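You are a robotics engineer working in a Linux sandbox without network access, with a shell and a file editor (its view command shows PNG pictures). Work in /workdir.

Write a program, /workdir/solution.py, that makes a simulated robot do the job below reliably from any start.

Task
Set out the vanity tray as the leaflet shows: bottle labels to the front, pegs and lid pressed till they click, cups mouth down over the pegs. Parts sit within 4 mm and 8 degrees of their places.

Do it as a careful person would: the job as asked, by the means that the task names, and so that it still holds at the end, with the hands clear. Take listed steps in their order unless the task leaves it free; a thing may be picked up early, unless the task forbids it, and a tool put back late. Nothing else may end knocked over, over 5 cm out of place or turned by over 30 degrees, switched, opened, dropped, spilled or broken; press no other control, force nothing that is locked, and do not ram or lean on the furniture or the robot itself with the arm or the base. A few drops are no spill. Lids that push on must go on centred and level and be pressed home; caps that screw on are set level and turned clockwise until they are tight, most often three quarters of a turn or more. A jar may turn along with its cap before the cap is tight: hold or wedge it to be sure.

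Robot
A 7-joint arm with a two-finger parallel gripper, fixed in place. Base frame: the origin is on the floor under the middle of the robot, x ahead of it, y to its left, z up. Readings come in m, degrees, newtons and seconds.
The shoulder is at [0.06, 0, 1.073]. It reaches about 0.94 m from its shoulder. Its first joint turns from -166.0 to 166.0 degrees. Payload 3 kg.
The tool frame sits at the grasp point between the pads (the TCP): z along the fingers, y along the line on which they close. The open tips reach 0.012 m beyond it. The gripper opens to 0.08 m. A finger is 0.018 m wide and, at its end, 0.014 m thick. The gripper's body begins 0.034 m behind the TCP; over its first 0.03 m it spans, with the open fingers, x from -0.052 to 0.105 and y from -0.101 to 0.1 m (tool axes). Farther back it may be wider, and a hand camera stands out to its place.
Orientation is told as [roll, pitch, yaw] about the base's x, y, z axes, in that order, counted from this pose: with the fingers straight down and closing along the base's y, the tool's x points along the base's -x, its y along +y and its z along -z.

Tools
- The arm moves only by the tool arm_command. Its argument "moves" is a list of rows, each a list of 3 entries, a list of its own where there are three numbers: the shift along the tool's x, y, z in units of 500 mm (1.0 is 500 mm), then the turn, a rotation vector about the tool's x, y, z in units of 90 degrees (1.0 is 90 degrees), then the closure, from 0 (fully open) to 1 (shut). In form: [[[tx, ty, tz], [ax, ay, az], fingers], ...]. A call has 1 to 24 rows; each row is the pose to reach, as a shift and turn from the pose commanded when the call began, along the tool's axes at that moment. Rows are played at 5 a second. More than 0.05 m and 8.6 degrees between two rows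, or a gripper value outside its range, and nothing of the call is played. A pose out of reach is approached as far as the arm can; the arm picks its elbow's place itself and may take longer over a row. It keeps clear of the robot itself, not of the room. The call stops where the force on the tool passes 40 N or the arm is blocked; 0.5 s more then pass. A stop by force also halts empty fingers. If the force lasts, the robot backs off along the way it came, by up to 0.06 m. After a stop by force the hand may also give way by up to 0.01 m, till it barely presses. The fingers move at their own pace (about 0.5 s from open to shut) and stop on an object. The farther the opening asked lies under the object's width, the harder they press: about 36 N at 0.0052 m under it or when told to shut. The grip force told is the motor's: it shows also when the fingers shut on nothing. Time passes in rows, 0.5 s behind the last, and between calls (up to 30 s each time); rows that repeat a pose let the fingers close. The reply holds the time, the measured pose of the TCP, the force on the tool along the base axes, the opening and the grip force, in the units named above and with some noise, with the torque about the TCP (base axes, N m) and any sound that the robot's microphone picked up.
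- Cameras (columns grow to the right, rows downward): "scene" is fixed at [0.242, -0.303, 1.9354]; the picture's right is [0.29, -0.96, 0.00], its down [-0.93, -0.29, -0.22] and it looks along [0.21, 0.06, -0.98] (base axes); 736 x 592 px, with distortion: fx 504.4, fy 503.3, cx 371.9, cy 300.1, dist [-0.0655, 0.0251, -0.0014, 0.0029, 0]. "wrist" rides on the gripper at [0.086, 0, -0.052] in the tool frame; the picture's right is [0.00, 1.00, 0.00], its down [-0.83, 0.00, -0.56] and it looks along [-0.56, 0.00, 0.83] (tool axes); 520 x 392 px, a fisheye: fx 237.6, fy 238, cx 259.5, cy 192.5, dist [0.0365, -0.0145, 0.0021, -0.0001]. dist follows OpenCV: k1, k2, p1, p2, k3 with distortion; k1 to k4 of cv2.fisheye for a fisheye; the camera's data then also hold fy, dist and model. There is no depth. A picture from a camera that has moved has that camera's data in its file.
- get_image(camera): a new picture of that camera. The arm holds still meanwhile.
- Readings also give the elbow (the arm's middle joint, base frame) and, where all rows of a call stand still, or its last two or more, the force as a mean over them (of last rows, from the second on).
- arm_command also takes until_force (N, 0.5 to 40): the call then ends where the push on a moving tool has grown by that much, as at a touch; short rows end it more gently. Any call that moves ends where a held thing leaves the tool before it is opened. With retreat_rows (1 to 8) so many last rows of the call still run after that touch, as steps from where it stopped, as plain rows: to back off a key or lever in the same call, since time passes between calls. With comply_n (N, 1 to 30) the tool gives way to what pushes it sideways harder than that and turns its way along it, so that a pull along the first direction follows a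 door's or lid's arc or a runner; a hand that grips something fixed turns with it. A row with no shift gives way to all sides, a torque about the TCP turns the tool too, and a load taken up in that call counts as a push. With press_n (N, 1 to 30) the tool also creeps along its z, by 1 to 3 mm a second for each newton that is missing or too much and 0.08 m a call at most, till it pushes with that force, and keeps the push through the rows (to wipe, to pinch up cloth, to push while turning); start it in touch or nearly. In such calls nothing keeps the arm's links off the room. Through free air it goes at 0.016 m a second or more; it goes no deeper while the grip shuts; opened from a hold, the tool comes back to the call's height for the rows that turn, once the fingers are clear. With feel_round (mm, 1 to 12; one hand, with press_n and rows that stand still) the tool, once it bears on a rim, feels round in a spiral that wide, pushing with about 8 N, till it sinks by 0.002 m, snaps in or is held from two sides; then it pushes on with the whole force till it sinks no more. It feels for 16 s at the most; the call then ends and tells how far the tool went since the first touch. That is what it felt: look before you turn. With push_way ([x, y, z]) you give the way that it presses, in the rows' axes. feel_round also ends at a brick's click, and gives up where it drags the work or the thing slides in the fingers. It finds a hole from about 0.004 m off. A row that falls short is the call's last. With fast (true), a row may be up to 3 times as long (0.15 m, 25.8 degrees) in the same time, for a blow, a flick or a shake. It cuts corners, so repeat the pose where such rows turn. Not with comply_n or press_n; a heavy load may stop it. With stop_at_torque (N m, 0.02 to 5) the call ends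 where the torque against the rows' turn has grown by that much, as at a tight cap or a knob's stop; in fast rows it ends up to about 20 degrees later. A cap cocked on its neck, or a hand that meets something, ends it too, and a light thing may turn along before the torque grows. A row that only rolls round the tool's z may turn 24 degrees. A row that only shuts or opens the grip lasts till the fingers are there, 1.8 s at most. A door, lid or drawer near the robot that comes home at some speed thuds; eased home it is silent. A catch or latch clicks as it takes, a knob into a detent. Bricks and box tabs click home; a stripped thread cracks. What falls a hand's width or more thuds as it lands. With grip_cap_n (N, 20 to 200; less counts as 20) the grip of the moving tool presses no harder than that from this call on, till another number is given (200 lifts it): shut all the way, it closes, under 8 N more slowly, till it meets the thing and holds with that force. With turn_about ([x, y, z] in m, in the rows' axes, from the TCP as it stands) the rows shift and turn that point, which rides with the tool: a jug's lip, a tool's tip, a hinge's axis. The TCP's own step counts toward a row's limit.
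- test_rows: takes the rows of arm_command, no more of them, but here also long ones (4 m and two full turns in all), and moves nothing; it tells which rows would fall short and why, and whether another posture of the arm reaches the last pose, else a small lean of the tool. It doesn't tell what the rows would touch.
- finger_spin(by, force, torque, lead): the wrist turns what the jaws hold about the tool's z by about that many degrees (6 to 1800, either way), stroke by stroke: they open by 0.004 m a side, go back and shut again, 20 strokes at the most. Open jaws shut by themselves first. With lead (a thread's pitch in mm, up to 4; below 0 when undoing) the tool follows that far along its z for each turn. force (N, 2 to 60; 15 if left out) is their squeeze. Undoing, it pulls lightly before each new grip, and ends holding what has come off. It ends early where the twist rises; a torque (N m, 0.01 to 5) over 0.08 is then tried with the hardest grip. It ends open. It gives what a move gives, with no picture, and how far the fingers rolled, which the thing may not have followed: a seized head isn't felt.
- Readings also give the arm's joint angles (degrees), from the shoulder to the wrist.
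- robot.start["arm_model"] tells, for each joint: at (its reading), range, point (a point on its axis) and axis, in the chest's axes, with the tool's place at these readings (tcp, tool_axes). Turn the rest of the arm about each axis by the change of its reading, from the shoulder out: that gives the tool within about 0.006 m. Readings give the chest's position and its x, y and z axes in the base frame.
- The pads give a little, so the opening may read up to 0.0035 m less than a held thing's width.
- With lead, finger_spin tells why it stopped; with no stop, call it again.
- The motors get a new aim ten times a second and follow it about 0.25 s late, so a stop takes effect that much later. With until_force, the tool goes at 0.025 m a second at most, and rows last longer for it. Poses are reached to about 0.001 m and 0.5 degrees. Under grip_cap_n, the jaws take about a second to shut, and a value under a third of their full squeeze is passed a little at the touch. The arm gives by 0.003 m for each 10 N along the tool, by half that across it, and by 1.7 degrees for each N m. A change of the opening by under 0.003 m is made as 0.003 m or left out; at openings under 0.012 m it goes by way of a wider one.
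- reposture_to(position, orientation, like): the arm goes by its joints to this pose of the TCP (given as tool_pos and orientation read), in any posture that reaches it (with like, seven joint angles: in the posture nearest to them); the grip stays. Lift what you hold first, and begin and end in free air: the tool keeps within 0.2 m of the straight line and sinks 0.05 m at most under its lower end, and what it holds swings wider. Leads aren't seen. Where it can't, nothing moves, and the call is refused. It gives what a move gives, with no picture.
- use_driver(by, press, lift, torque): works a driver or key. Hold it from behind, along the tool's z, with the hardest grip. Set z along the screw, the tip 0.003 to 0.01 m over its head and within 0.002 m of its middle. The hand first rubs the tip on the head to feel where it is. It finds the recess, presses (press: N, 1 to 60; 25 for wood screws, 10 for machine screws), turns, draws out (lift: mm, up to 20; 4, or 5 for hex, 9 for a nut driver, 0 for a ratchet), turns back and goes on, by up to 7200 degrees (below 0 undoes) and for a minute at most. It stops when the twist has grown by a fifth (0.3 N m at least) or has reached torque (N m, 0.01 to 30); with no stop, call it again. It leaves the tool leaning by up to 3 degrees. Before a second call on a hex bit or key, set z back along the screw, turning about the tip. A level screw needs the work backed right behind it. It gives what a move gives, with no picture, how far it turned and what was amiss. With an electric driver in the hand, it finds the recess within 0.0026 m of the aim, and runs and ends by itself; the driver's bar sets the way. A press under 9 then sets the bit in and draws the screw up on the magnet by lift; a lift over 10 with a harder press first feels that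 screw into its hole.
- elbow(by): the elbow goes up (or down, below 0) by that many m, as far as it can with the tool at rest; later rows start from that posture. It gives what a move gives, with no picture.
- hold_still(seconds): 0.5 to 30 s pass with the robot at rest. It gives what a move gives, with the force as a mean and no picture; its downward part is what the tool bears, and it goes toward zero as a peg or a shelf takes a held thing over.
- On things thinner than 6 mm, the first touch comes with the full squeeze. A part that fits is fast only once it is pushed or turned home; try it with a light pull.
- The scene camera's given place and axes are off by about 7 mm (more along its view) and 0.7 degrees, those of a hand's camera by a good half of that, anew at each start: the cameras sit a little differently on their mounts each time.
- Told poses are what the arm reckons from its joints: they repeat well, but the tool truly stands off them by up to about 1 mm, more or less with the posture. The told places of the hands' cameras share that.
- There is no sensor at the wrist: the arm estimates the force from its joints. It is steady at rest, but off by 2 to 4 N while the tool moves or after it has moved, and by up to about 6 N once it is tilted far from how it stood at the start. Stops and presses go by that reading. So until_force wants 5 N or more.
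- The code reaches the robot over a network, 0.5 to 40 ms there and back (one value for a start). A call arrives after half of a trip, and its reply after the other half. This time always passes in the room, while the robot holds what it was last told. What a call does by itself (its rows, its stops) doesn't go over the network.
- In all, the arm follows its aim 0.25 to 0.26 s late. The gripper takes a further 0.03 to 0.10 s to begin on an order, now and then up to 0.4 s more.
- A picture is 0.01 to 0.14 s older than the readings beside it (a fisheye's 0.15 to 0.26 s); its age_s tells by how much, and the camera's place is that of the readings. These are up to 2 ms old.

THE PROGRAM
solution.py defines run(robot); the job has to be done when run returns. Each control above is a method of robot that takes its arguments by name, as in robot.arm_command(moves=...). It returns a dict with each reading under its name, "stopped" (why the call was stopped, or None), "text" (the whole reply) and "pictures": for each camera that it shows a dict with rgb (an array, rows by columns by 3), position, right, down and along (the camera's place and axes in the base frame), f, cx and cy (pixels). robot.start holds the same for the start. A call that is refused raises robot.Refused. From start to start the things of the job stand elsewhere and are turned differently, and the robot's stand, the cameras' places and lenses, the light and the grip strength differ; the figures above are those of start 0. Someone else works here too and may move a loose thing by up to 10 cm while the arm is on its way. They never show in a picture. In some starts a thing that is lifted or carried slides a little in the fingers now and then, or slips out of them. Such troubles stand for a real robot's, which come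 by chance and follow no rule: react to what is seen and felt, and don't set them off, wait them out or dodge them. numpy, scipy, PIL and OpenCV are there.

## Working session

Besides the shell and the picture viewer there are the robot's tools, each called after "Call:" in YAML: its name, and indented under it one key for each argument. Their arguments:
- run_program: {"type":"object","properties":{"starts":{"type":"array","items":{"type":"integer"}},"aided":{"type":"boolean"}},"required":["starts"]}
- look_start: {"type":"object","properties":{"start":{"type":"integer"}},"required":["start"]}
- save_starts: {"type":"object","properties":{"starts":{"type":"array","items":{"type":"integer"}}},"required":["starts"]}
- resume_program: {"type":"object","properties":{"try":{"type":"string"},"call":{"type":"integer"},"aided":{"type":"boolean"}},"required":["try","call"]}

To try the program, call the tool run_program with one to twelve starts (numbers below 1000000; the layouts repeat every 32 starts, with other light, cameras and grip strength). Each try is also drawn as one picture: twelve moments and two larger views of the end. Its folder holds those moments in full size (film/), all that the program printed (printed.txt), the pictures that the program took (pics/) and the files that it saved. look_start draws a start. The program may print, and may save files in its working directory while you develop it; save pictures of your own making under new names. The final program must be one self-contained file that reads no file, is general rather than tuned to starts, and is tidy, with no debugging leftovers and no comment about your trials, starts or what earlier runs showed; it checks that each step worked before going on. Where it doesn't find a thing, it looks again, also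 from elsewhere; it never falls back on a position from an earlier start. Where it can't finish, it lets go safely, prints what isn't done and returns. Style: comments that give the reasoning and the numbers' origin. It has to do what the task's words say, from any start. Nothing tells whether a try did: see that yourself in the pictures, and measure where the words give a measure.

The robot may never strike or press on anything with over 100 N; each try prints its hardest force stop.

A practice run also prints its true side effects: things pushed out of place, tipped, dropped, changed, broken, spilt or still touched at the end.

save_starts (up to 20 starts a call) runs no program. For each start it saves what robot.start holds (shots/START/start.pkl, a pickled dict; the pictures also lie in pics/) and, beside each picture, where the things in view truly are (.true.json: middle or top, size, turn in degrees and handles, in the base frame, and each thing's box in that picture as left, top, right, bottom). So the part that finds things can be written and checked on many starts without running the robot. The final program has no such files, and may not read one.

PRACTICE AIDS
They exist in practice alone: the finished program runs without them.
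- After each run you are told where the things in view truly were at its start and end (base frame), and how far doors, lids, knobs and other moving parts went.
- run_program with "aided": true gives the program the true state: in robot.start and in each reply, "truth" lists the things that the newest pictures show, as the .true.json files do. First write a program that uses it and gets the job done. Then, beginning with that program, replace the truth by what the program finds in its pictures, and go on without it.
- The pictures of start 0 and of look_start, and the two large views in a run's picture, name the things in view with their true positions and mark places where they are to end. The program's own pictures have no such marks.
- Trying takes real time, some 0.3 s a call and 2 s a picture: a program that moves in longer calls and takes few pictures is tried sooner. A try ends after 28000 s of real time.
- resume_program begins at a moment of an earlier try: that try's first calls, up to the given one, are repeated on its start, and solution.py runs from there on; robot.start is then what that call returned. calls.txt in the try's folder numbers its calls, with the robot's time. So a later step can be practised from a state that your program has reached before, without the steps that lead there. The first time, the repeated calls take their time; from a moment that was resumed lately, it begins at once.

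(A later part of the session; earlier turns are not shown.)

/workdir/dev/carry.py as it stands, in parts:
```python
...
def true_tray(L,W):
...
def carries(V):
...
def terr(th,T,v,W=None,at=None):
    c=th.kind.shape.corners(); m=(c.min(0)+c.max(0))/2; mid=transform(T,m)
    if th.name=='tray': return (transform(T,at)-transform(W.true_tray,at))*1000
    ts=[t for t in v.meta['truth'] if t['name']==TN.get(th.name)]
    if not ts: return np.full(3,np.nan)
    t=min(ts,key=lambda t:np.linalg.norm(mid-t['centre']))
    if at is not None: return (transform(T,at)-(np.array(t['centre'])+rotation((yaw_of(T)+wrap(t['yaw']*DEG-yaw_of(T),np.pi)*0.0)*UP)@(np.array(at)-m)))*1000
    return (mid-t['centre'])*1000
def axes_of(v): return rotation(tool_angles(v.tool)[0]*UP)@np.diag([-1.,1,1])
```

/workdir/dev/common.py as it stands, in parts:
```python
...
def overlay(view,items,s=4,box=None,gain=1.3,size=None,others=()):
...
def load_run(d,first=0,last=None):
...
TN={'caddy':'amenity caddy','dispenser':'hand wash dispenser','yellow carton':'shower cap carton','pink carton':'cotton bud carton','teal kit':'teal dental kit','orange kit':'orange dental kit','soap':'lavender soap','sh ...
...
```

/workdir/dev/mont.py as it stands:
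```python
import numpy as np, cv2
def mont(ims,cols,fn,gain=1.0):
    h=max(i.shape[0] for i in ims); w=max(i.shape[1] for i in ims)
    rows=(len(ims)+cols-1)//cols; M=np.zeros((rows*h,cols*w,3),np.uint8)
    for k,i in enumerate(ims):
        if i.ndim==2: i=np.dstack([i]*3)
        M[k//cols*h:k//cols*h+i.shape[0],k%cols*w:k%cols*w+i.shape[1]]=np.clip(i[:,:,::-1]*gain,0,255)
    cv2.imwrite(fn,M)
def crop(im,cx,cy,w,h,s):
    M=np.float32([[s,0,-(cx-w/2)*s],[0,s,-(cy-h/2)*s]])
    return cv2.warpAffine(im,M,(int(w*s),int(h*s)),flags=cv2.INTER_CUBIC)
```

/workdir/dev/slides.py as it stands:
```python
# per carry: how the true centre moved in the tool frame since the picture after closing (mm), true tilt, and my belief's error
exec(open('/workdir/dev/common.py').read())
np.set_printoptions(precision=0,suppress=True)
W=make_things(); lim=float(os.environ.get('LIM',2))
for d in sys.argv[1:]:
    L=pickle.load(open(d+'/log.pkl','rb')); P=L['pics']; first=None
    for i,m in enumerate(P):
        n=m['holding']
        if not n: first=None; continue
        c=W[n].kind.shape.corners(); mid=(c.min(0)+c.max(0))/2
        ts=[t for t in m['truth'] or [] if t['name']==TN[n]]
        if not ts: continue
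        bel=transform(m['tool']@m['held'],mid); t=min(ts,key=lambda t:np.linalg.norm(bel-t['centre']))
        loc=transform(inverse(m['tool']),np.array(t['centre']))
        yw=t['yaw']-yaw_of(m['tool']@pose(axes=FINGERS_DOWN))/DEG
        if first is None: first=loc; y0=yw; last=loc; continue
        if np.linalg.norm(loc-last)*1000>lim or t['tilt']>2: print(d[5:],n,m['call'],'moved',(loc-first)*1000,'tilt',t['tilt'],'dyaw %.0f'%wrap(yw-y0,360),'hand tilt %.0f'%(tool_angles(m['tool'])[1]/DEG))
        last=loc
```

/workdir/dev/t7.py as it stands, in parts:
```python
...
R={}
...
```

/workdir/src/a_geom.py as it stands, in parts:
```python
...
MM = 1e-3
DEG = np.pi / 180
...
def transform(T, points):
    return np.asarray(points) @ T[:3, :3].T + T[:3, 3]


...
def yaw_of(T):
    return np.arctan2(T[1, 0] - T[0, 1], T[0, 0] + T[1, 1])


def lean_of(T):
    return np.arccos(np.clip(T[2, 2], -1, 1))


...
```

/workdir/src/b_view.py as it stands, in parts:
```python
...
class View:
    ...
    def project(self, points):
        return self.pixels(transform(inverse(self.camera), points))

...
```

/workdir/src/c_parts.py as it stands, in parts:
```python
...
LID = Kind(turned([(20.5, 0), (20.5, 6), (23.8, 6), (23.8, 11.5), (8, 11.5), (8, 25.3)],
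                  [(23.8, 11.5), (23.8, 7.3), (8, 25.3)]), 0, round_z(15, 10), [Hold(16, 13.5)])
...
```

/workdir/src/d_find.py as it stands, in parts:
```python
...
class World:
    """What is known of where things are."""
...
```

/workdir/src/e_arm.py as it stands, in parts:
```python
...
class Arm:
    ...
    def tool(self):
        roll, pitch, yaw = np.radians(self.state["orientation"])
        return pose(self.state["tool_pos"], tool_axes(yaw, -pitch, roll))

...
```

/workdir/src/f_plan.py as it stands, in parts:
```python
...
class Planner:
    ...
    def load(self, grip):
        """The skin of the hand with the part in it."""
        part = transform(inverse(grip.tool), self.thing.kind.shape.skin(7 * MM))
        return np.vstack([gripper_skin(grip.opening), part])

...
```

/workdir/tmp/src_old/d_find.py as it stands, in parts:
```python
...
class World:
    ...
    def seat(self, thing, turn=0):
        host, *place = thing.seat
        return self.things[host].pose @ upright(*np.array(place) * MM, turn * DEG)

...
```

View /workdir/tmp/o.png

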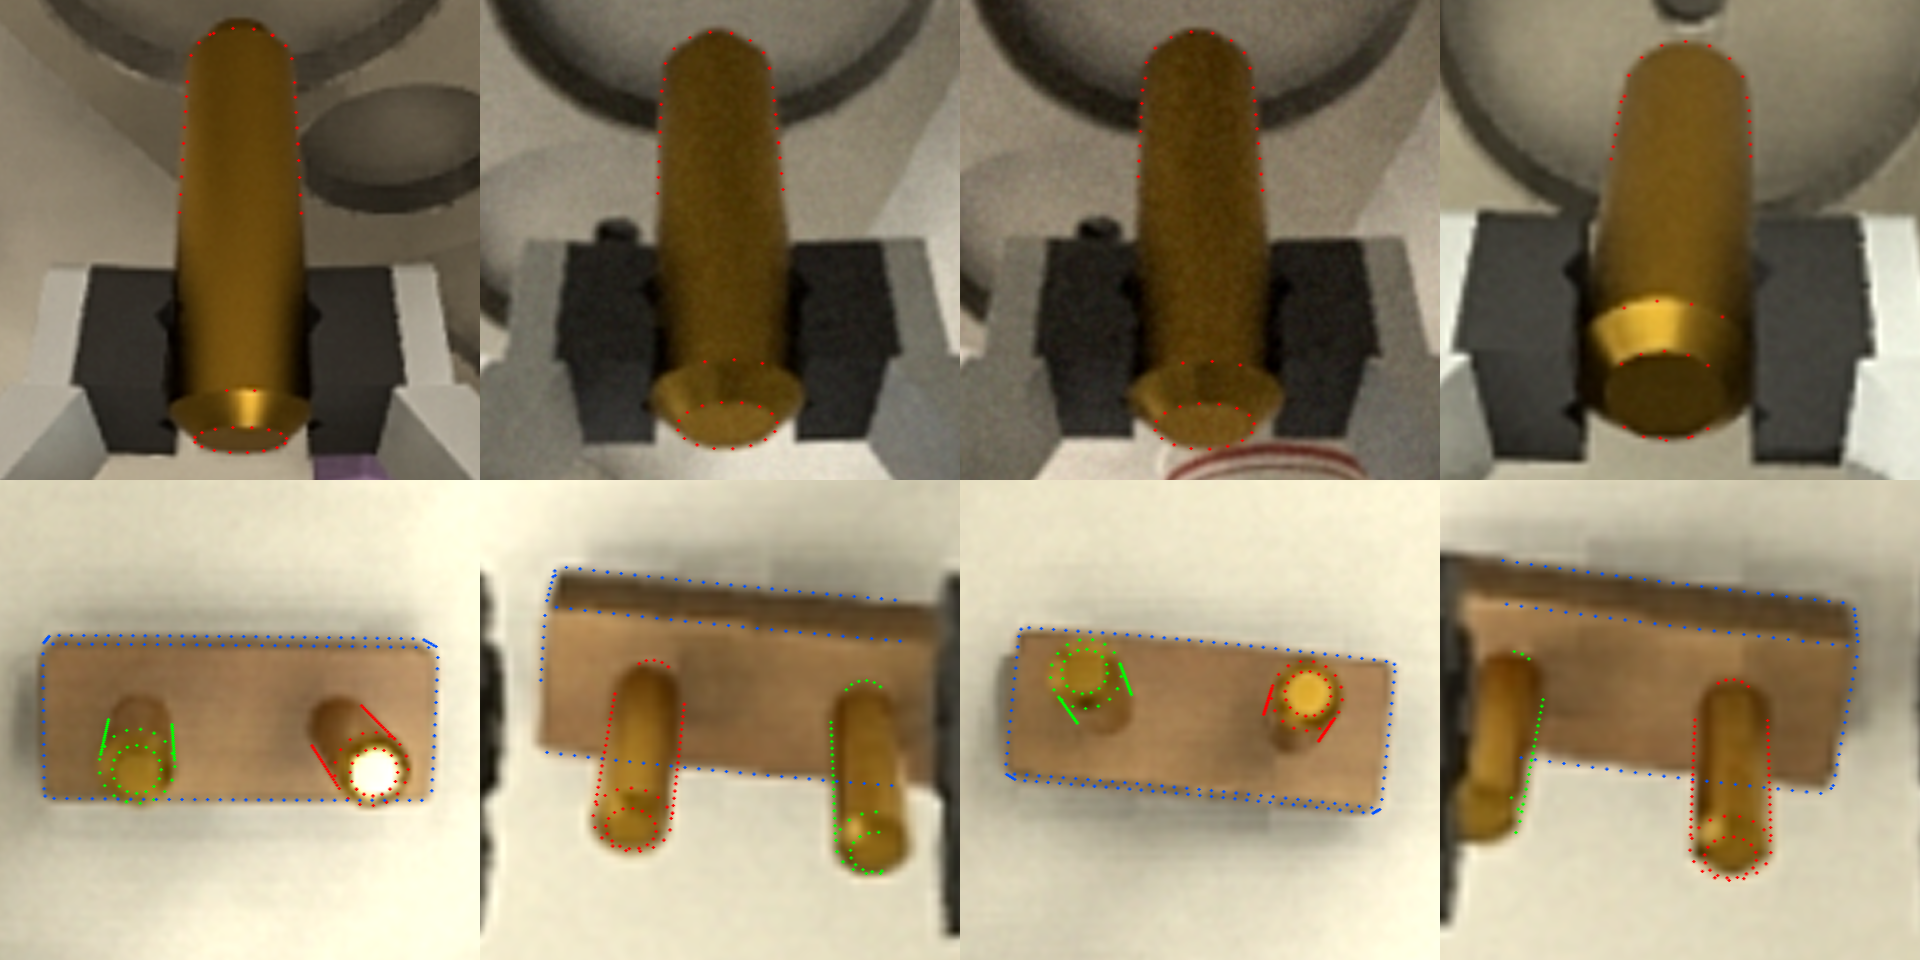

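```bash
cd /workdir; sed -n '158,190p' runs/022_start33/notes.txt | cut -c1-120; echo; sed -n '222,262p' runs/022_start36/notes.txt| cut -c1-120; echo; sed -n '282,290p' runs/022_start6/notes.txt| cut -c1-120; echo;  sed -n '193,232p' runs/022_start8/notes.txt| cut -c1-120; LIM=2.5 python3 dev/slides.py runs/022_*
```

```text
  after 0.58 rival 0.14 [0.6 0.1 0.6] 0.0
lid seat cost 0.0 w 16 [ 0. -0.] call 494
  hover 0.60 [-0.1 -0.7 -0.3] 0.0
  closed w14.9 f27.0 s0.35 [0.6 0.  0.4]
  gauge 0.37 [-0.2  0.1  0.2] slid 0.39 [-1.5 -0.   1.9] 509
  poor 0.37 turned 0.44 [-2.8 -0.1  0.8] 5
  host 0.81 tray [ 0.2 -0.2  0.1]
  host 0.44 jar [-0.1  0.5  0. ]
  lowered [ 0.3 -0.2] [-1.2 -0.2 -2.9] of 6.0 [-3.6, 0.5, 1.0] 516
  pressed False [-2.  -1.2 -2. ] [-1.5, -0.3, 2.1]
  gauge 0.25 [0.1 0.4 0.3] slid 0.41 [-2.4 -0.   2.6] 522
  felt -1.9 528
  poor 0.25 turned 0.49 [-3.7 -0.2  1.5] 6
  host 0.80 tray [-0.1 -0.3 -0.4]
  host 0.30 jar [1.4 0.8 0.1]
  lowered [0.4 0.2] [-0.4  0.3 -2.4] of 6.0 [-1.4, -0.2, 0.7] 535
  pressed False [-1.3 -0.7 -2. ] [-0.9, 0.0, 4.9]
  gauge 0.32 [0.  0.4 0.2] slid 0.34 [-1.   0.2  1.2] 541
  felt -2.8 546
  poor 0.44 turned 0.57 [-5.1 -0.5 -0.3] 9
  host 0.81 tray [ 0.1 -0.1  0.2]
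  host 0.36 jar [1.5 0.7 0.3]
  lowered [0.1 0.2] [ 0.  -0.1 -5.2] of 6.0 [-2.2, -0.6, -1.0] 552
  pressed False [-3.6 -1.5 -5.2] [-2.5, 0.9, 4.1]
  gauge 0.41 [-0.4 -0.3 -0.6] slid 0.47 [-0.6 -0.5 -0.7] 558
  felt 0.0 561
  poor 0.41 turned 0.52 [-2.6 -0.6 -0.2] 6
  host 0.79 tray [0.3 0.1 0.2]
  host 0.39 jar [1.4 0.9 0.3]
  lowered [-0.1 -0.3] [-0.2 -0.7 -1.5] of 6.0 [-1.0, 0.0, 3.3] 566
   HEARD snap call 567
  pressed True [-0.9 -0.7  0. ] [-2.3, -1.9, 4.8]
  after 0.48 rival 0.29 [-0.5  0.6 -0.4] 0.0

  lowered [ 0.3 -0.2] [-0.  -0.2 -0.4] of 10.0 [-1.2, 1.5, 0.9] 634
  after 0.44 rival 0.00 [-0.1  0.3  0.1] 0.0
body lotion seat cost 3.3 w 20 [ 90. -16.] call 637
  hover 0.64 [-0.8  1.5  0. ] 0.0
  closed w19.9 f36.0 s0.73 [-0.5  0.1 -0. ]
  gauge 0.74 [-0.2 -0.1  0.2] slid 0.73 [-0.6 -0.1  0.9] 650
  label 2
  host 0.65 tray [-0.1 -0.7  0.4]
  lowered [ 0.9 -0.1] [-0.5  0.3 -8.7] of 10.0 [0.7, 1.8, -0.5] 656
  gauge 0.74 [0.3 0.8 0.1] slid 0.76 [ 0.6  0.8 -0.1] 661
  felt -0.6 664
  label 20
  host 0.88 tray [-0.4  0.2 -0.1]
  lowered [0.  0.1] [-0.4 -0.1 -8.8] of 10.0 [-1.2, 1.6, 0.9] 669
  lowered [-0.3  0. ] [-0.7 -0.  -8.8] of 10.0 [-0.6, 2.0, -0.6] 675
  lowered [0.9 0.4] [ 0.1  0.  -8.6] of 10.0 [0.1, 1.6, -0.5] 682
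  lowered [ 0.5 -0.1] [ 0.4 -0.4 -8.5] of 10.0 [-1.8, -0.1, -0.2] 689
  lowered [0.1 0.3] [-0.7 -0.  -8.9] of 10.0 [-1.0, 2.0, -0.1] 696
  lowered [-0.3 -0.1] [-0.6 -0.2 -8.5] of 10.0 [-0.9, 1.3, 0.2] 701
  lowered [0.3 0.3] [-0.3 -0.2 -8.9] of 10.0 [-0.9, 1.7, 0.0] 708
  gauge 0.45 [ 0.1 -0.4  0.3] slid 0.57 [ 4.   0.4 -0.6] 713
  felt -0.7 716
  label -18
  host 0.73 tray [ 0.9 -0.3 -0.1]
  lowered [-0.8  0.9] [-0.2 -0.2 -8.7] of 10.0 [-2.1, 1.5, 0.4] 723
  lowered [0.1 0.4] [-0.3 -0.5 -8.3] of 10.0 [-0.5, 1.8, -1.0] 730
  lowered [-0.2  0.3] [ 0.  -0.7 -7.8] of 10.0 [0.1, 1.8, 0.6] 735
  lowered [-0.4 -0. ] [ 0.2  0.2 -8. ] of 10.0 [-0.2, 1.0, 0.3] 742
  lowered [0.8 0.9] [-0.3 -0.1 -8.1] of 10.0 [-1.1, -0.4, 0.0] 749
  lowered [0.3 0.1] [-0.3 -0.5 -8.4] of 10.0 [-0.3, 0.6, -0.4] 754
  lowered [-0.1  0.8] [-0.3  0.3 -8.4] of 10.0 [0.4, 1.9, -0.4] 761
  lowered [ 0.1 -0.5] [ 0.1 -0.5 -8. ] of 10.0 [-1.2, 0.7, 0.3] 768
TROUBLE the body lotion does not go in 769
  gauge 0.51 [0.5 0.1 0.4] slid 0.52 [-2.1 -0.2 12. ] 774
  label -38
  lowered [ 0.8 -0.4] [0.5 0.1 2.4] of 0 [0.1, -0.4, 2.2] 780
  after 0.15 rival 0.00 [0.7 0.4 0. ] 0.0
  after 0.16 rival 0.00 [ 1.9  0.9 -0. ] 0.0
  after 0.20 rival 0.00 [ 1.9  0.8 -0. ] 0.0
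body lotion seat cost 3.5 w 20 [90. -8.] call 790
   review body lotion 0.00 at 0.24 792

sign seat cost 1.1 w 3 [  0. -16.] call 876
   review sign 0.06 at 0.25 878
   relocate rack 0.95 [0.5 0.1 0.1]
   relocate sign 0.33 [ 99.  149.1  -4.9]
sign seat cost 0.0 w 3 [ 0. -0.] call 891
   review sign 0.20 at 0.24 895
  hover 0.09 [0.8 2.2 0. ] -0.0
   relocate sign 0.30 [-54.  -47.1  -0. ]
sign seat cost 0.0 w 3 [ 0. -0.] call 903

  after 0.51 rival 0.23 [0.3 0.7 0.1] 0.1
yellow carton seat cost 1.6 w 40 [90.  8.] call 620
  hover 0.88 [ 1.6  1.2 -0.2] -0.3
  closed w38.8 f18.0 s0.98 [-0.5  0.1 -0.8]
  gauge 0.98 [ 0.3 -0.2  0. ] slid 0.97 [ 0.3 -0.2  0.1] 633
  host 0.93 tray [ 0.1  0.6 -0. ]
  host 0.54 caddy [-0.4  0.8  0.1]
  lowered [0.2 0.6] [  0.1   0.3 -57.1] of 57.0 [0.8, 1.2, 2.7] 639
  gauge 0.99 [ 0.5 -0.1 -0.2] slid 0.99 [ 0.5 -0.1  0. ] 644
  felt -0.1 647
  host 0.93 tray [ 0.1 -0.  -0.2]
  host 0.48 caddy [-0.4  0.9 -0.1]
  lowered [0.2 0. ] [  0.8  -0.4 -57.3] of 57.0 [-0.3, 1.2, 1.9] 653
  lowered [0.1 0. ] [ -0.3  -0.7 -57.2] of 57.0 [-0.7, 0.8, 2.0] 660
  lowered [ 0.6 -0.5] [  0.6  -0.4 -57.4] of 57.0 [0.8, 1.7, 2.5] 667
  lowered [ 0.3 -0.1] [  0.4   0.3 -56.9] of 57.0 [0.5, 1.1, 1.6] 673
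  lowered [ 0.2 -0.2] [  0.1  -0.3 -57.1] of 57.0 [-0.5, 1.4, 1.7] 678
  lowered [-0.7  0.8] [ -0.7   0.9 -56.9] of 57.0 [0.5, 0.6, 1.5] 685
  lowered [-0.1 -0.1] [ -0.5  -0.  -56.9] of 57.0 [0.0, 1.6, 1.7] 692
  gauge 0.63 [ 1.6  0.2 -0.7] slid 0.68 [ 2.3  0.1 -1.7] 697
  felt 0.3 701
  host 0.96 tray [-0.2  0.2 -0.2]
  host 0.51 caddy [-0.4  0.9  0. ]
  lowered [-0.1 -0.5] [ -0.3  -0.9 -57. ] of 57.0 [-0.8, 0.7, 3.2] 708
  lowered [-0.2  0.3] [ -0.2   0.5 -56.6] of 57.0 [0.8, 1.1, 1.2] 714
  lowered [-0.3 -0.2] [ -0.5   0.1 -56.4] of 57.0 [-0.1, 1.4, 2.9] 720
  lowered [-0.1  0.8] [  0.6  -0.1 -56.8] of 57.0 [0.4, 0.6, 2.7] 728
  lowered [-0.6 -0. ] [  0.6  -0.2 -57. ] of 57.0 [0.0, 2.3, 2.1] 735
  lowered [0.1 0.4] [ -0.3  -0.  -56.5] of 57.0 [0.3, 0.5, 2.9] 742
  lowered [0.2 0.4] [  0.2   0.4 -56.5] of 57.0 [0.2, 1.7, 1.9] 749
  lowered [ 0.4 -0.1] [  0.8  -0.1 -56.3] of 57.0 [0.7, 1.4, 2.4] 754
TROUBLE the yellow carton does not go in 755
  gauge 0.20 [ 0.4 -0.1 -0.5] slid 0.39 [ 6.6 -0.3 -2.6] 760
  poor 0.20 turned 0.84 [16.6  0.2 -3.9] 11
  lowered [0.1 0.6] [-0.1 -0.2  0.7] of 0 [0.3, -1.1, 5.7] 766
  after 0.77 rival 0.00 [-1.  -0.7  0.5] 0.0
yellow carton seat cost 1.8 w 40 [90. 16.] call 771
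  hover 0.87 [ 0.1 -0.2 -0.1] -0.3
  closed w38.8 f17.7 s0.97 [ 0.1  0.3 -0.7]
  gauge 0.98 [ 0.3 -0.1 -0.1] slid 0.98 [ 0.2 -0.1 -0.1] 784
022_start36 body lotion 659 moved [1. 0. 1.] tilt 3 dyaw -0 hand tilt -16
022_start36 body lotion 661 moved [2. 0. 1.] tilt 3 dyaw 0 hand tilt -16
022_start36 body lotion 711 moved [7. 1. 2.] tilt 11 dyaw -2 hand tilt -16
022_start36 body lotion 713 moved [7. 1. 1.] tilt 11 dyaw -3 hand tilt -16
022_start36 body lotion 772 moved [13.  1.  1.] tilt 21 dyaw -4 hand tilt -16
022_start36 body lotion 774 moved [13.  1.  1.] tilt 21 dyaw -4 hand tilt -16
022_start8 yellow carton 695 moved [ 3.  1. -1.] tilt 5 dyaw 0 hand tilt 9
022_start8 yellow carton 697 moved [ 4.  0. -1.] tilt 4 dyaw -0 hand tilt 9
022_start8 yellow carton 758 moved [ 8.  0. -4.] tilt 12 dyaw 0 hand tilt 9
022_start8 yellow carton 760 moved [ 9. -0. -5.] tilt 11 dyaw 0 hand tilt 10
```

```bash
cd /workdir; cat > tmp/q.py <<'E'
exec(open('/workdir/dev/common.py').read()); exec(open('/workdir/dev/carry.py').read())
np.set_printoptions(precision=1,suppress=True)
ims=[]; W=World()
for d,call,n,h in [('runs/022_start8',644,'yellow carton','caddy'),('runs/022_start36',661,'body lotion','tray'),('runs/022_start33',509,'lid','jar')]:
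    L,V=load_run(d); i=[k for k,v in enumerate(V) if v.meta['call']==call][0]; v=V[i]; nx=V[i+1].meta
    W.tray.pose=L['tray']; W.true_tray=true_tray(L,W)
    T=v.tool@nx['held']; H=nx['poses'][h]; th=W.things[n]
    print(n,'part err',terr(th,T,v)@axes_of(v),'host err',terr(W.things[h],H,v,W,np.array(th.seat[1:])*MM)@axes_of(v),[ (t['yaw'],t['tilt']) for t in v.meta['truth'] if t['name'] in (TN[n],TN.get(h))],yaw_of(T)/DEG,yaw_of(H)/DEG,lean_of(T)/DEG,'tray vs true',(nx['poses']['tray']-W.true_tray)[:3,3]*1000)
    c=v.project(transform(T,[0,0,0.012]))[0]
    v.own.append((th.kind.shape,T)); a=overlay(v,[(W.things[h].kind.shape,H)],box=(*c,170,170),s=3.75,gain=1.5)
    v.own.pop(); b=overlay(v,[(th.kind.shape,T)],box=(*c,170,170),s=3.75,gain=1.5)
    m=(b[...,0]>200)&(b[...,1]<60); a[m]=(0,255,0); ims.append(a)
mont(ims,3,'tmp/o.png')
E
python3 tmp/q.py
```

```text
yellow carton part err [-2.1 -0.3 -0.5] host err [-0.2 -0.5 -0.6] [(-45.0, 0), (136.0, 1)] -44.42015733910672 -44.58583633095396 0.8515374837569445 tray vs true [ 0.9  0.9 -0.6]
body lotion part err [-3.3  1.4 -1.1] host err [-0.2  0.3 -0.4] [(-51.0, 3)] -24.451167701730512 -44.83695382725647 0.32320023021850974 tray vs true [-0.2  0.3 -0.4]
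lid part err [nan nan nan] host err [nan nan nan] [] -44.90098624403486 -45.05154955930075 0.43891428120778375 tray vs true [ 0.9 -0.2 -0.9]
```

View /workdir/tmp/o.png

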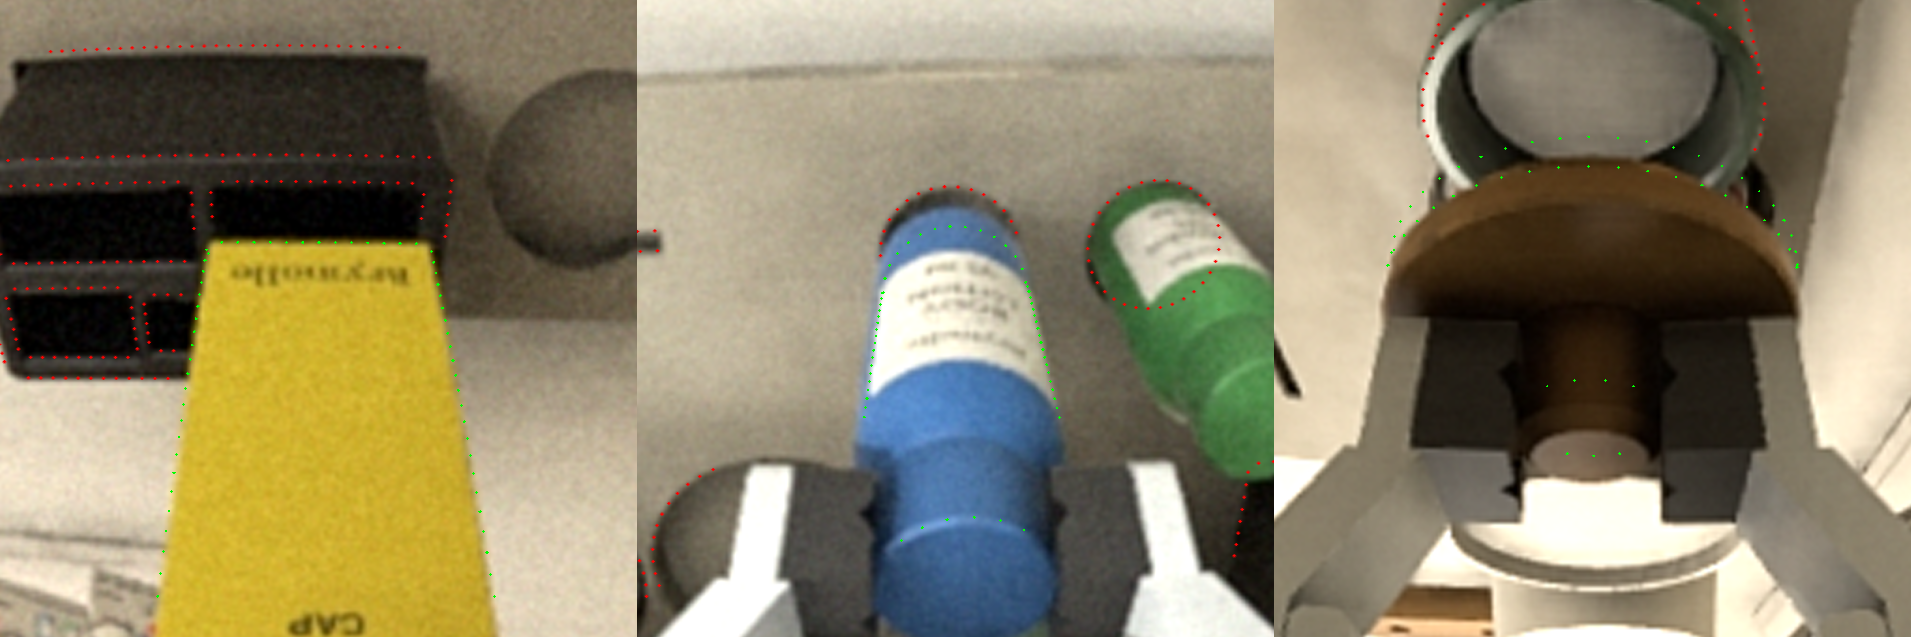

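```bash
cd /workdir; cat > tmp/q.py <<'E'
import pickle,sys,numpy as np
from scipy.spatial.transform import Rotation
np.set_printoptions(precision=1,suppress=True,linewidth=200)
L=pickle.load(open(sys.argv[1]+'/log.pkl','rb')); C=L['calls']; prev=None
for i in range(int(sys.argv[2])-1,int(sys.argv[3])):
    n,kw,o=C[i]
    if n!='arm_command': continue
    if prev is not None:
        r,p,y=np.radians(prev['orientation']); R=Rotation.from_euler('xyz',[r,p,y]).as_matrix()@np.diag([-1,1,-1])
        ask=R@np.array(kw['moves'][-1][0])*500; got=(np.array(o['tool_pos'])-prev['tool_pos'])*1000
        print(i+1,len(kw['moves']),'ask',ask,'got',got,'err',got-ask,'dj',np.round(np.subtract(o['joint angles'],prev['joint angles']),1),kw.get('until_force',''),(o['stopped'] or '')[:20],'F',o['ft_force'])
    prev=o
E
python3 tmp/q.py runs/022_start36 646 690; python3 tmp/q.py runs/022_start8 632 654; grep -i "force" runs/022_start8/printed.txt | head -3; ls runs/022_start8
```

```text
647 2 ask [ 0.2 -1.3 -0.8] got [ 0.7 -1.1 -0.5] err [0.5 0.2 0.3] dj [-0.2  0.1  0.1 -0.1  0.4  0.1 -0.1]   F [0.0, 1.0, 0.6]
649 3 ask [ -0.5  -0.2 -20.3] got [ -0.9  -0.3 -21.2] err [-0.4 -0.1 -0.9] dj [-0.3  2.3  0.2 -0.1  0.1 -1.6  0.1]   F [0.2, 1.9, -1.2]
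651 2 ask [ 0.4 -0.8 -0. ] got [ 0.6 -0.9 -0.1] err [ 0.2 -0.1 -0.1] dj [-0.1 -0.2 -0.1  0.3  0.6 -0.5  0.9]   F [-0.1, 1.2, -1.3]
652 5 ask [ -0.2   0.1 -14.8] got [  0.   -0.2 -14.4] err [ 0.2 -0.3  0.4] dj [ 0.1  1.6  0.  -0.1 -0.2 -1.5  1. ] 6  F [-0.5, 0.9, -0.9]
653 2 ask [-0.7  0.9 -1.4] got [-0.7  1.6 -1.4] err [0.  0.7 0. ] dj [ 0.1  0.1  0.   0.   0.  -0.1  0.1]   F [0.1, 0.4, -0.3]
654 2 ask [ 0.1 -0.8 -0. ] got [-0.9 -0.6  0.2] err [-1.   0.2  0.2] dj [ 0.  -0.1  0.   0.3  0.  -0.1  0. ]   F [0.3, 0.4, -0.9]
655 6 ask [  0.9  -0.1 -16.2] got [ 1.  -0.6 -4.4] err [ 0.1 -0.5 11.8] dj [-0.1  0.6  0.1 -0.3  0.  -0.3  0. ] 6 stopped in row 4: th F [-1.3, 1.7, 0.7]
656 4 ask [ -0.1   0.5 -11.8] got [ 0.4  0.2 -0.1] err [ 0.5 -0.3 11.7] dj [-0.1  0.   0.1  0.  -0.1 -0.1  0. ] 6 stopped in row 2: th F [0.7, 1.8, -0.5]
657 2 ask [-0. -0.  6.] got [-0.7 -0.4  6.3] err [-0.7 -0.4  0.3] dj [ 0.  -0.8 -0.1  0.2  0.   0.6  0. ]   F [0.9, 1.5, -1.7]
658 3 ask [ 0.7  0.1 35.5] got [ 0.8  0.4 34.7] err [ 0.1  0.3 -0.8] dj [-0.2 -3.4  0.2 -0.5  0.   4.  -0.6]   F [0.0, 1.0, -1.3]
660 2 ask [ -0.1  -0.3 -19.2] got [  0.1   0.2 -19.3] err [ 0.2  0.5 -0.1] dj [-0.2  1.9  0.2  0.3 -0.1 -2.2 -0.2]   F [0.3, 0.6, -1.2]
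662 2 ask [ 4.6 -5.6  0. ] got [ 4.  -5.6 -0.4] err [-0.6 -0.  -0.4] dj [-0.5  0.3 -0.1 -0.5  0.   0.1 -0.6]   F [-0.8, 2.0, -1.3]
663 10 ask [  0.6   0.  -32. ] got [  0.1   0.  -20.6] err [-0.5 -0.  11.4] dj [-0.3  2.3  0.2 -0.2  0.3 -2.   0.4] 6 stopped in row 8: th F [0.6, 1.6, -0.3]
664 4 ask [  0.5   0.  -11.4] got [ 0.  -0.1  0. ] err [-0.5 -0.1 11.4] dj [0.  0.  0.1 0.  0.  0.  0.1] 6 stopped in row 2: th F [0.3, 1.5, 0.7]
665 2 ask [-0.  0.  8.] got [-0.1  0.1  7.7] err [-0.1  0.1 -0.3] dj [ 0.  -0.9  0.   0.  -0.1  0.8  0. ]   F [-0.3, 0.6, -1.9]
666 4 ask [-4.5  5.2  0. ] got [-3.9  5.2  0.5] err [ 0.6 -0.   0.5] dj [ 0.3  0.3 -1.1 -0.6  6.5  1.6 14.7]   F [-0.7, 1.3, -1.0]
667 2 ask [-0.6  0.  -3.8] got [-0.6 -0.3 -4.5] err [-0.  -0.3 -0.7] dj [ 0.   0.4  0.1  0.2  0.  -0.5  0. ] 6  F [-0.3, 0.4, 0.1]
668 6 ask [  0.    0.1 -16.3] got [ 0.1  0.  -4.4] err [ 0.1 -0.1 11.9] dj [-0.1  0.5  0.1 -0.1  0.1 -0.4  0. ] 6 stopped in row 3: th F [-1.7, 1.2, 0.8]
669 4 ask [ -0.1   0.1 -11.9] got [ 0.3  0.2 -0.1] err [ 0.4  0.1 11.8] dj [-0.1  0.   0.   0.  -0.1  0.   0. ] 6 stopped in row 2: th F [-1.2, 1.6, 0.9]
670 2 ask [0. 0. 6.] got [-0.2 -0.1  5.3] err [-0.2 -0.1 -0.7] dj [ 0.  -0.6  0.   0.  -0.1  0.5  0. ]   F [-1.5, 0.0, -0.9]
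671 2 ask [ 0.8 -0.8  0. ] got [ 0.8 -1.5  0.4] err [-0.  -0.7  0.4] dj [ 0.1  0.2 -0.2 -0.3 -0.2  0.4  0.5]   F [-1.0, 0.7, -0.9]
672 2 ask [ 0.   0.7 -0.5] got [-0.3  0.9  0. ] err [-0.3  0.2  0.5] dj [ 0.1 -0.1  0.   0.   0.   0.   0.1] 6  F [-0.9, 0.5, -1.0]
673 2 ask [ 0.4  0.2 -1.5] got [ 0.7  0.2 -1.7] err [ 0.3 -0.  -0.2] dj [ 0.   0.3  0.1 -0.1  0.  -0.1  0. ]   F [-1.0, 0.7, -1.2]
674 5 ask [ -0.3   0.  -15.8] got [ 0.2  0.  -4. ] err [ 0.5 -0.  11.8] dj [-0.1  0.4  0.  -0.1  0.1 -0.4  0. ] 6 stopped in row 3: th F [-0.6, 1.7, -0.2]
675 4 ask [ -0.5   0.  -11.8] got [0.3 0.1 0. ] err [ 0.8  0.1 11.8] dj [-0.1  0.1  0.1 -0.1 -0.1  0.   0. ] 6 stopped in row 2: th F [-0.6, 2.0, -0.6]
676 2 ask [ 0. -0.  6.] got [-1.3 -0.4  5.8] err [-1.3 -0.4 -0.2] dj [ 0.1 -0.8 -0.1  0.3 -0.1  0.5  0.1]   F [-1.3, 1.2, -1.3]
677 2 ask [-1.6  1.9 -0. ] got [-1.3  1.8 -0.1] err [ 0.3 -0.1 -0.1] dj [-0.2 -0.3  0.3  0.5  0.5 -0.6 -0.4]   F [-1.0, 1.1, -2.7]
678 2 ask [-0.3  0.1 -0.5] got [ 0.   0.9 -0.3] err [0.3 0.8 0.2] dj [ 0.1  0.3  0.1 -0.4 -0.2  0.6 -0.2] 6  F [-1.1, 1.9, -2.5]
679 2 ask [ 0.2 -1.  -1.2] got [ 0.6 -0.8 -1.1] err [0.4 0.2 0.1] dj [-0.1  0.1  0.   0.   0.  -0.1 -0.1]   F [-1.7, 2.2, -2.2]
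680 2 ask [-0.4 -0.2 -0.1] got [-1.3 -0.6 -0.2] err [-0.9 -0.4 -0.1] dj [ 0.  -0.1 -0.1  0.2  0.  -0.1  0. ]   F [-0.9, 2.0, -1.9]
681 5 ask [  0.9   0.4 -15.9] got [ 0.4  0.2 -4.2] err [-0.5 -0.2 11.7] dj [-0.1  0.5  0.2 -0.1  0.  -0.4  0. ] 6 stopped in row 3: th F [0.5, 1.1, 0.1]
682 4 ask [  0.5   0.2 -11.7] got [ 0.4  0.2 -0.1] err [-0.1 -0.  11.6] dj [ 0.   0.1  0.  -0.1  0.   0.1  0.1] 6 stopped in row 2: th F [0.1, 1.6, -0.5]
683 2 ask [0. 0. 6.] got [-0.1 -0.4  5.7] err [-0.1 -0.4 -0.3] dj [ 0.  -0.7  0.   0.1 -0.1  0.5  0. ]   F [0.6, 1.5, -2.0]
684 2 ask [ 2.1 -0.   0. ] got [ 2.1  0.2 -0.2] err [ 0.   0.2 -0.2] dj [ 0.2  0.1 -0.2  0.  -0.2 -0.6  0.7]   F [-0.4, 0.3, -2.0]
685 2 ask [-0.  -0.2 -0.1] got [0.3 0.2 0.2] err [0.3 0.4 0.3] dj [-0.2  0.1  0.1 -0.3  0.1  0.4 -0.5] 6  F [-0.9, 0.4, -1.8]
686 2 ask [-0.4 -0.5 -1.3] got [-0.5 -1.4 -1.2] err [-0.1 -0.9  0.1] dj [-0.1  0.   0.   0.2  0.  -0.2 -0.1]   F [0.2, 1.1, -1.0]
687 2 ask [ 0.1  0.9 -0.1] got [-0.4  1.   0. ] err [-0.5  0.1  0.1] dj [0.1 0.  0.  0.  0.  0.  0.1]   F [0.2, 1.6, -0.8]
688 6 ask [  0.5  -0.1 -16.1] got [ 0.7  0.5 -4.6] err [ 0.2  0.6 11.5] dj [-0.1  0.6  0.2 -0.2  0.  -0.4  0. ] 6 stopped in row 4: th F [-0.8, 0.7, -0.7]
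689 4 ask [ -0.2  -0.6 -11.5] got [-0.4 -0.1  0. ] err [-0.2  0.5 11.5] dj [-0.1  0.   0.   0.   0.   0.   0. ] 6 stopped in row 2: th F [-1.8, -0.1, -0.2]
690 2 ask [-0. -0.  6.] got [0.2 0.  5.8] err [ 0.2  0.  -0.2] dj [ 0.  -0.7  0.   0.1 -0.1  0.6  0.1]   F [-1.1, 1.3, -2.5]
634 2 ask [-0.9  0.5  0. ] got [-0.5  0.5 -0.3] err [ 0.4 -0.  -0.3] dj [-0.1  0.1  0.1  0.   0.1  0.  -0.5]   F [0.0, -0.4, 1.4]
635 6 ask [ -0.4   0.  -16.2] got [ -0.2   0.1 -16.5] err [ 0.2  0.1 -0.3] dj [-0.5  1.9  0.7  0.5  1.7 -2.8 -1.3] 6  F [0.4, 1.1, 2.4]
636 2 ask [-0.4 -0.4 -0.7] got [-0.5  0.  -0.4] err [-0.1  0.4  0.3] dj [ 0.   0.   0.1  0.1  0.  -0.1  0. ]   F [0.0, 0.8, 1.3]
637 2 ask [ 0.1 -0.4 -0.3] got [-0.1 -1.   0.3] err [-0.2 -0.6  0.6] dj [-0.1 -0.1 -0.1  0.1  0.  -0.1 -0.1]   F [-0.7, 1.3, 0.4]
638 17 ask [  0.2   0.6 -63.6] got [ 0.1  0.1 -3.4] err [-0.1 -0.5 60.2] dj [-0.1  0.5  0.2  0.   0.2 -0.4 -0.1] 6 stopped in row 3: th F [0.6, 1.8, 1.9]
639 17 ask [  0.1   0.5 -60.2] got [ 0.   0.2 -0.1] err [-0.1 -0.3 60.1] dj [-0.1  0.   0.1  0.   0.   0.   0.1] 6 stopped in row 2: th F [0.8, 1.2, 2.7]
640 2 ask [0. 0. 6.] got [-0.1  0.   5.7] err [-0.1 -0.  -0.3] dj [ 0.1 -0.7 -0.1 -0.1 -0.4  0.8  0.2]   F [0.8, 1.1, -1.5]
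641 3 ask [ 0.4  0.6 34.7] got [-0.1  0.1 34.6] err [-0.5 -0.5 -0.1] dj [ 0.  -4.3 -0.3 -0.7 -2.2  4.8  1.7]   F [0.3, 1.4, 0.3]
643 2 ask [  0.5   0.5 -19.9] got [  1.2   0.7 -19.7] err [0.7 0.2 0.2] dj [-0.3  2.7  0.4 -0.2  1.1 -1.6 -0.9]   F [-0.3, 0.1, 0.8]
645 2 ask [-5.7  4.7 -0. ] got [-6.   4.9  0.2] err [-0.3  0.2  0.2] dj [ 0.6 -0.4  0.2  0.9 -0.7 -1.5  1.6]   F [0.4, 0.8, 0.1]
646 10 ask [  0.3  -0.2 -32.9] got [ -0.1  -0.1 -20.8] err [-0.4  0.1 12.1] dj [-0.2  2.6  0.5  0.2  0.4 -2.4 -0.2] 6 stopped in row 7: th F [-1.8, 0.7, 4.9]
647 5 ask [  0.4  -0.1 -12.1] got [ 0.5 -0.3 -0.2] err [ 0.1 -0.2 11.9] dj [-0.4  0.2  0.2 -0.4  0.7  0.6 -0.8] 6 stopped in row 3: th F [-0.1, 0.8, 1.2]
648 2 ask [-0. -0.  8.] got [0.1 0.2 8. ] err [0.1 0.2 0. ] dj [ 0.  -1.1 -0.1 -0.1 -0.5  1.   0.4]   F [-0.3, 0.8, -1.0]
649 2 ask [ 4.9 -4.8 -0. ] got [ 4.9 -4.9  0. ] err [ 0.  -0.1  0. ] dj [-0.6  0.   0.   0.4  0.4 -1.  -1. ]   F [-1.8, 1.9, 0.3]
650 3 ask [-0.   0.1 -4.4] got [-0.4  0.1 -3.9] err [-0.4 -0.   0.5] dj [-0.1  0.5  0.1  0.   0.3 -0.5 -0.2] 6  F [0.2, 1.1, 2.6]
651 18 ask [  0.2   0.  -64.5] got [ 0.5  0.2 -4.2] err [ 0.3  0.2 60.3] dj [-0.1  0.5  0.2  0.   0.1 -0.6 -0.1] 6 stopped in row 3: th F [-0.5, 0.9, 2.7]
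652 17 ask [ -0.3  -0.2 -60.3] got [-1.   0.3  0.1] err [-0.7  0.5 60.4] dj [ 0.   0.   0.1  0.  -0.1  0.3  0.1] 6 stopped in row 2: th F [0.2, 0.6, 1.8]
653 17 ask [  0.7  -0.5 -60.4] got [ 0.   0.  -0.1] err [-0.7  0.5 60.3] dj [-0.1  0.   0.   0.   0.  -0.1  0.1] 6 stopped in row 2: th F [-0.3, 1.2, 1.9]
654 2 ask [-0.  0.  6.] got [-0.2 -1.1  5.4] err [-0.2 -1.1 -0.6] dj [ 0.  -0.8 -0.1  0.1 -0.3  0.7  0.1]   F [0.1, 2.4, -0.2]
calls.txt
film
film.png
log.pkl
notes.txt
pics
printed.txt
solution.py
```

```bash
cd /workdir; cat > tmp/q.py <<'E'
import pickle,sys,numpy as np,glob
from scipy.spatial.transform import Rotation
np.set_printoptions(precision=2,suppress=True,linewidth=200)
rows=[]
for d in glob.glob('runs/022_*'):
    C=pickle.load(open(d+'/log.pkl','rb'))['calls']; prev=None; seq=[]
    for n,kw,o in C:
        if n=='get_image': continue
        if n!='arm_command' or o['stopped'] or prev is None or prev['stopped']:
            if len(seq)>2: rows.append(seq)
            seq=[]; prev=o; continue
        r,p,y=np.radians(prev['orientation']); R=Rotation.from_euler('xyz',[r,p,y]).as_matrix()@np.diag([-1,1,-1])
        ask=R@np.array(kw['moves'][-1][0])*500; got=(np.array(o['tool_pos'])-prev['tool_pos'])*1000
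        b=np.arctan2(o['tool_pos'][1],o['tool_pos'][0]-0.06); B=Rotation.from_euler('z',b).as_matrix()
        if np.linalg.norm(ask)>60:
            if len(seq)>2: rows.append(seq)
            seq=[]
        else: seq.append((ask@B,(got-ask)@B))
        prev=o
E=[np.array([e for a,e in s]) for s in rows]; A=[np.array([a for a,e in s]) for s in rows]
allE=np.vstack(E); allA=np.vstack(A); ok=np.abs(allE).max(1)<3
print('n',len(allE),'rms radial,tangential,z',np.sqrt((allE[ok]**2).mean(0)))
for lag in (1,2,3):
    a=np.vstack([e[:-lag] for e in E]); b=np.vstack([e[lag:] for e in E]); k=(np.abs(a).max(1)<3)&(np.abs(b).max(1)<3)
    print(lag,(a[k]*b[k]).mean(0)/(a[k]**2).mean(0))
for name,k in [('tiny',np.linalg.norm(allA,axis=1)<2.5),('down 3-8',(allA[:,2]<-3)&(allA[:,2]>-8)),('down>8',allA[:,2]<-8),('up',allA[:,2]>3),('none',np.linalg.norm(allA,axis=1)<1e-6)]:
    k=k&ok; print(name,k.sum(),'mean',allE[k].mean(0),'rms',np.sqrt((allE[k]**2).mean(0)))
# two descents in a row
a=np.vstack([x[:-1] for x in A]); b=np.vstack([x[1:] for x in A]); e=np.vstack([x[1:] for x in E]); k=(a[:,2]<-3)&(b[:,2]<-3)&(np.abs(e).max(1)<3)
print('down after down',k.sum(),np.sqrt((e[k]**2).mean(0)))
E
python3 tmp/q.py
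```

```text
n 1308 rms radial,tangential,z [0.4  0.4  0.43]
1 [-0.36 -0.44 -0.48]
2 [-0.11 -0.05  0.02]
3 [ 0.02  0.05 -0.01]
tiny 684 mean [0.04 0.01 0.01] rms [0.4  0.4  0.38]
down 3-8 27 mean [ 0.1  -0.08  0.11] rms [0.47 0.4  0.42]
down>8 357 mean [-0.02  0.02  0.02] rms [0.36 0.39 0.48]
up 92 mean [-0.1   0.01  0.07] rms [0.45 0.36 0.58]
none 96 mean [-0.01  0.01  0.  ] rms [0.24 0.19 0.47]
down after down 5 [0.46 0.36 1.57]
```

```bash
cd /workdir; cat > tmp/q.py <<'E'
exec(open('/workdir/dev/common.py').read()); exec(open('/workdir/dev/carry.py').read())
np.set_printoptions(precision=1,suppress=True)
ims=[]; W=World()
for d in ['runs/022_start33','runs/022_start36','runs/022_start8']:
    L,V=load_run(d); c=[c for c in carries(V) if c['name']=='lid'][0]; th=W.things['lid']
    T=c['closed'].meta['poses']['lid']; print(L['mount'][:3,3]*1000, T[:3,3]*1000,L['counter']*1000)
    for v in c['hover']+[c['closed']]: ims.append(overlay(v,[(LID.shape,T)],size=480,gain=1.3))
    g=c['gauge'][1]; ims.append(overlay(g,[(LID.shape,g.tool@g.meta['held'])],size=480,gain=1.3))
mont([cv2.resize(i,(480,480)) for i in ims],4,'tmp/o.png')
C=L['calls']; print([ (k,v) for k,v in [c for c in C if c[2].get('stopped')][0][2].items() if k in('stopped','text')])
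E
python3 tmp/q.py
```

```text
[ 84.5   2.6 -46.6] [656.4 -23.9 738.7] 739.4924186405426
[ 86.4  -2.8 -55.7] [629.8 -42.9 739. ] 739.2415493270489
[ 86.8  -2.9 -55.1] [579.  -40.  739.6] 739.6083671176526
[('stopped', "stopped in row 3: the force on the tool changed by as much as was asked; the commanded pose now lies on the row's line, as far along as the tool got"), ('text', "clock: 101.2\ntool_pos: [0.6271, 0.2134, 0.802]\norientation: [0.0, 0.8, -29.9]\nft_force: [-0.9, 0.3, 3.1]\nmoment: [-0.01, 0.03, -0.06]\nwidth: 0.015\ngripper_force: 40.5\njoint angles: [16.7, 33.9, 3.8, 113.7, -2.8, 33.0, 52.0]\nelbow: [0.2929, 0.075, 1.2889]\njoints allow a turn about the tool's z of: [100.0, -300.0]\nchest position: [-0.0003, -0.0, 1.0728]\nchest axes: [[1.0, 0.0, 0.0001], [0.0, 1.0, 0.0], [-0.0001, 0.0, 1.0]]\nstopped in row 3: the force on the tool changed by as much as was asked; the commanded pose now lies on the row's line, as far along as the tool got")]
```

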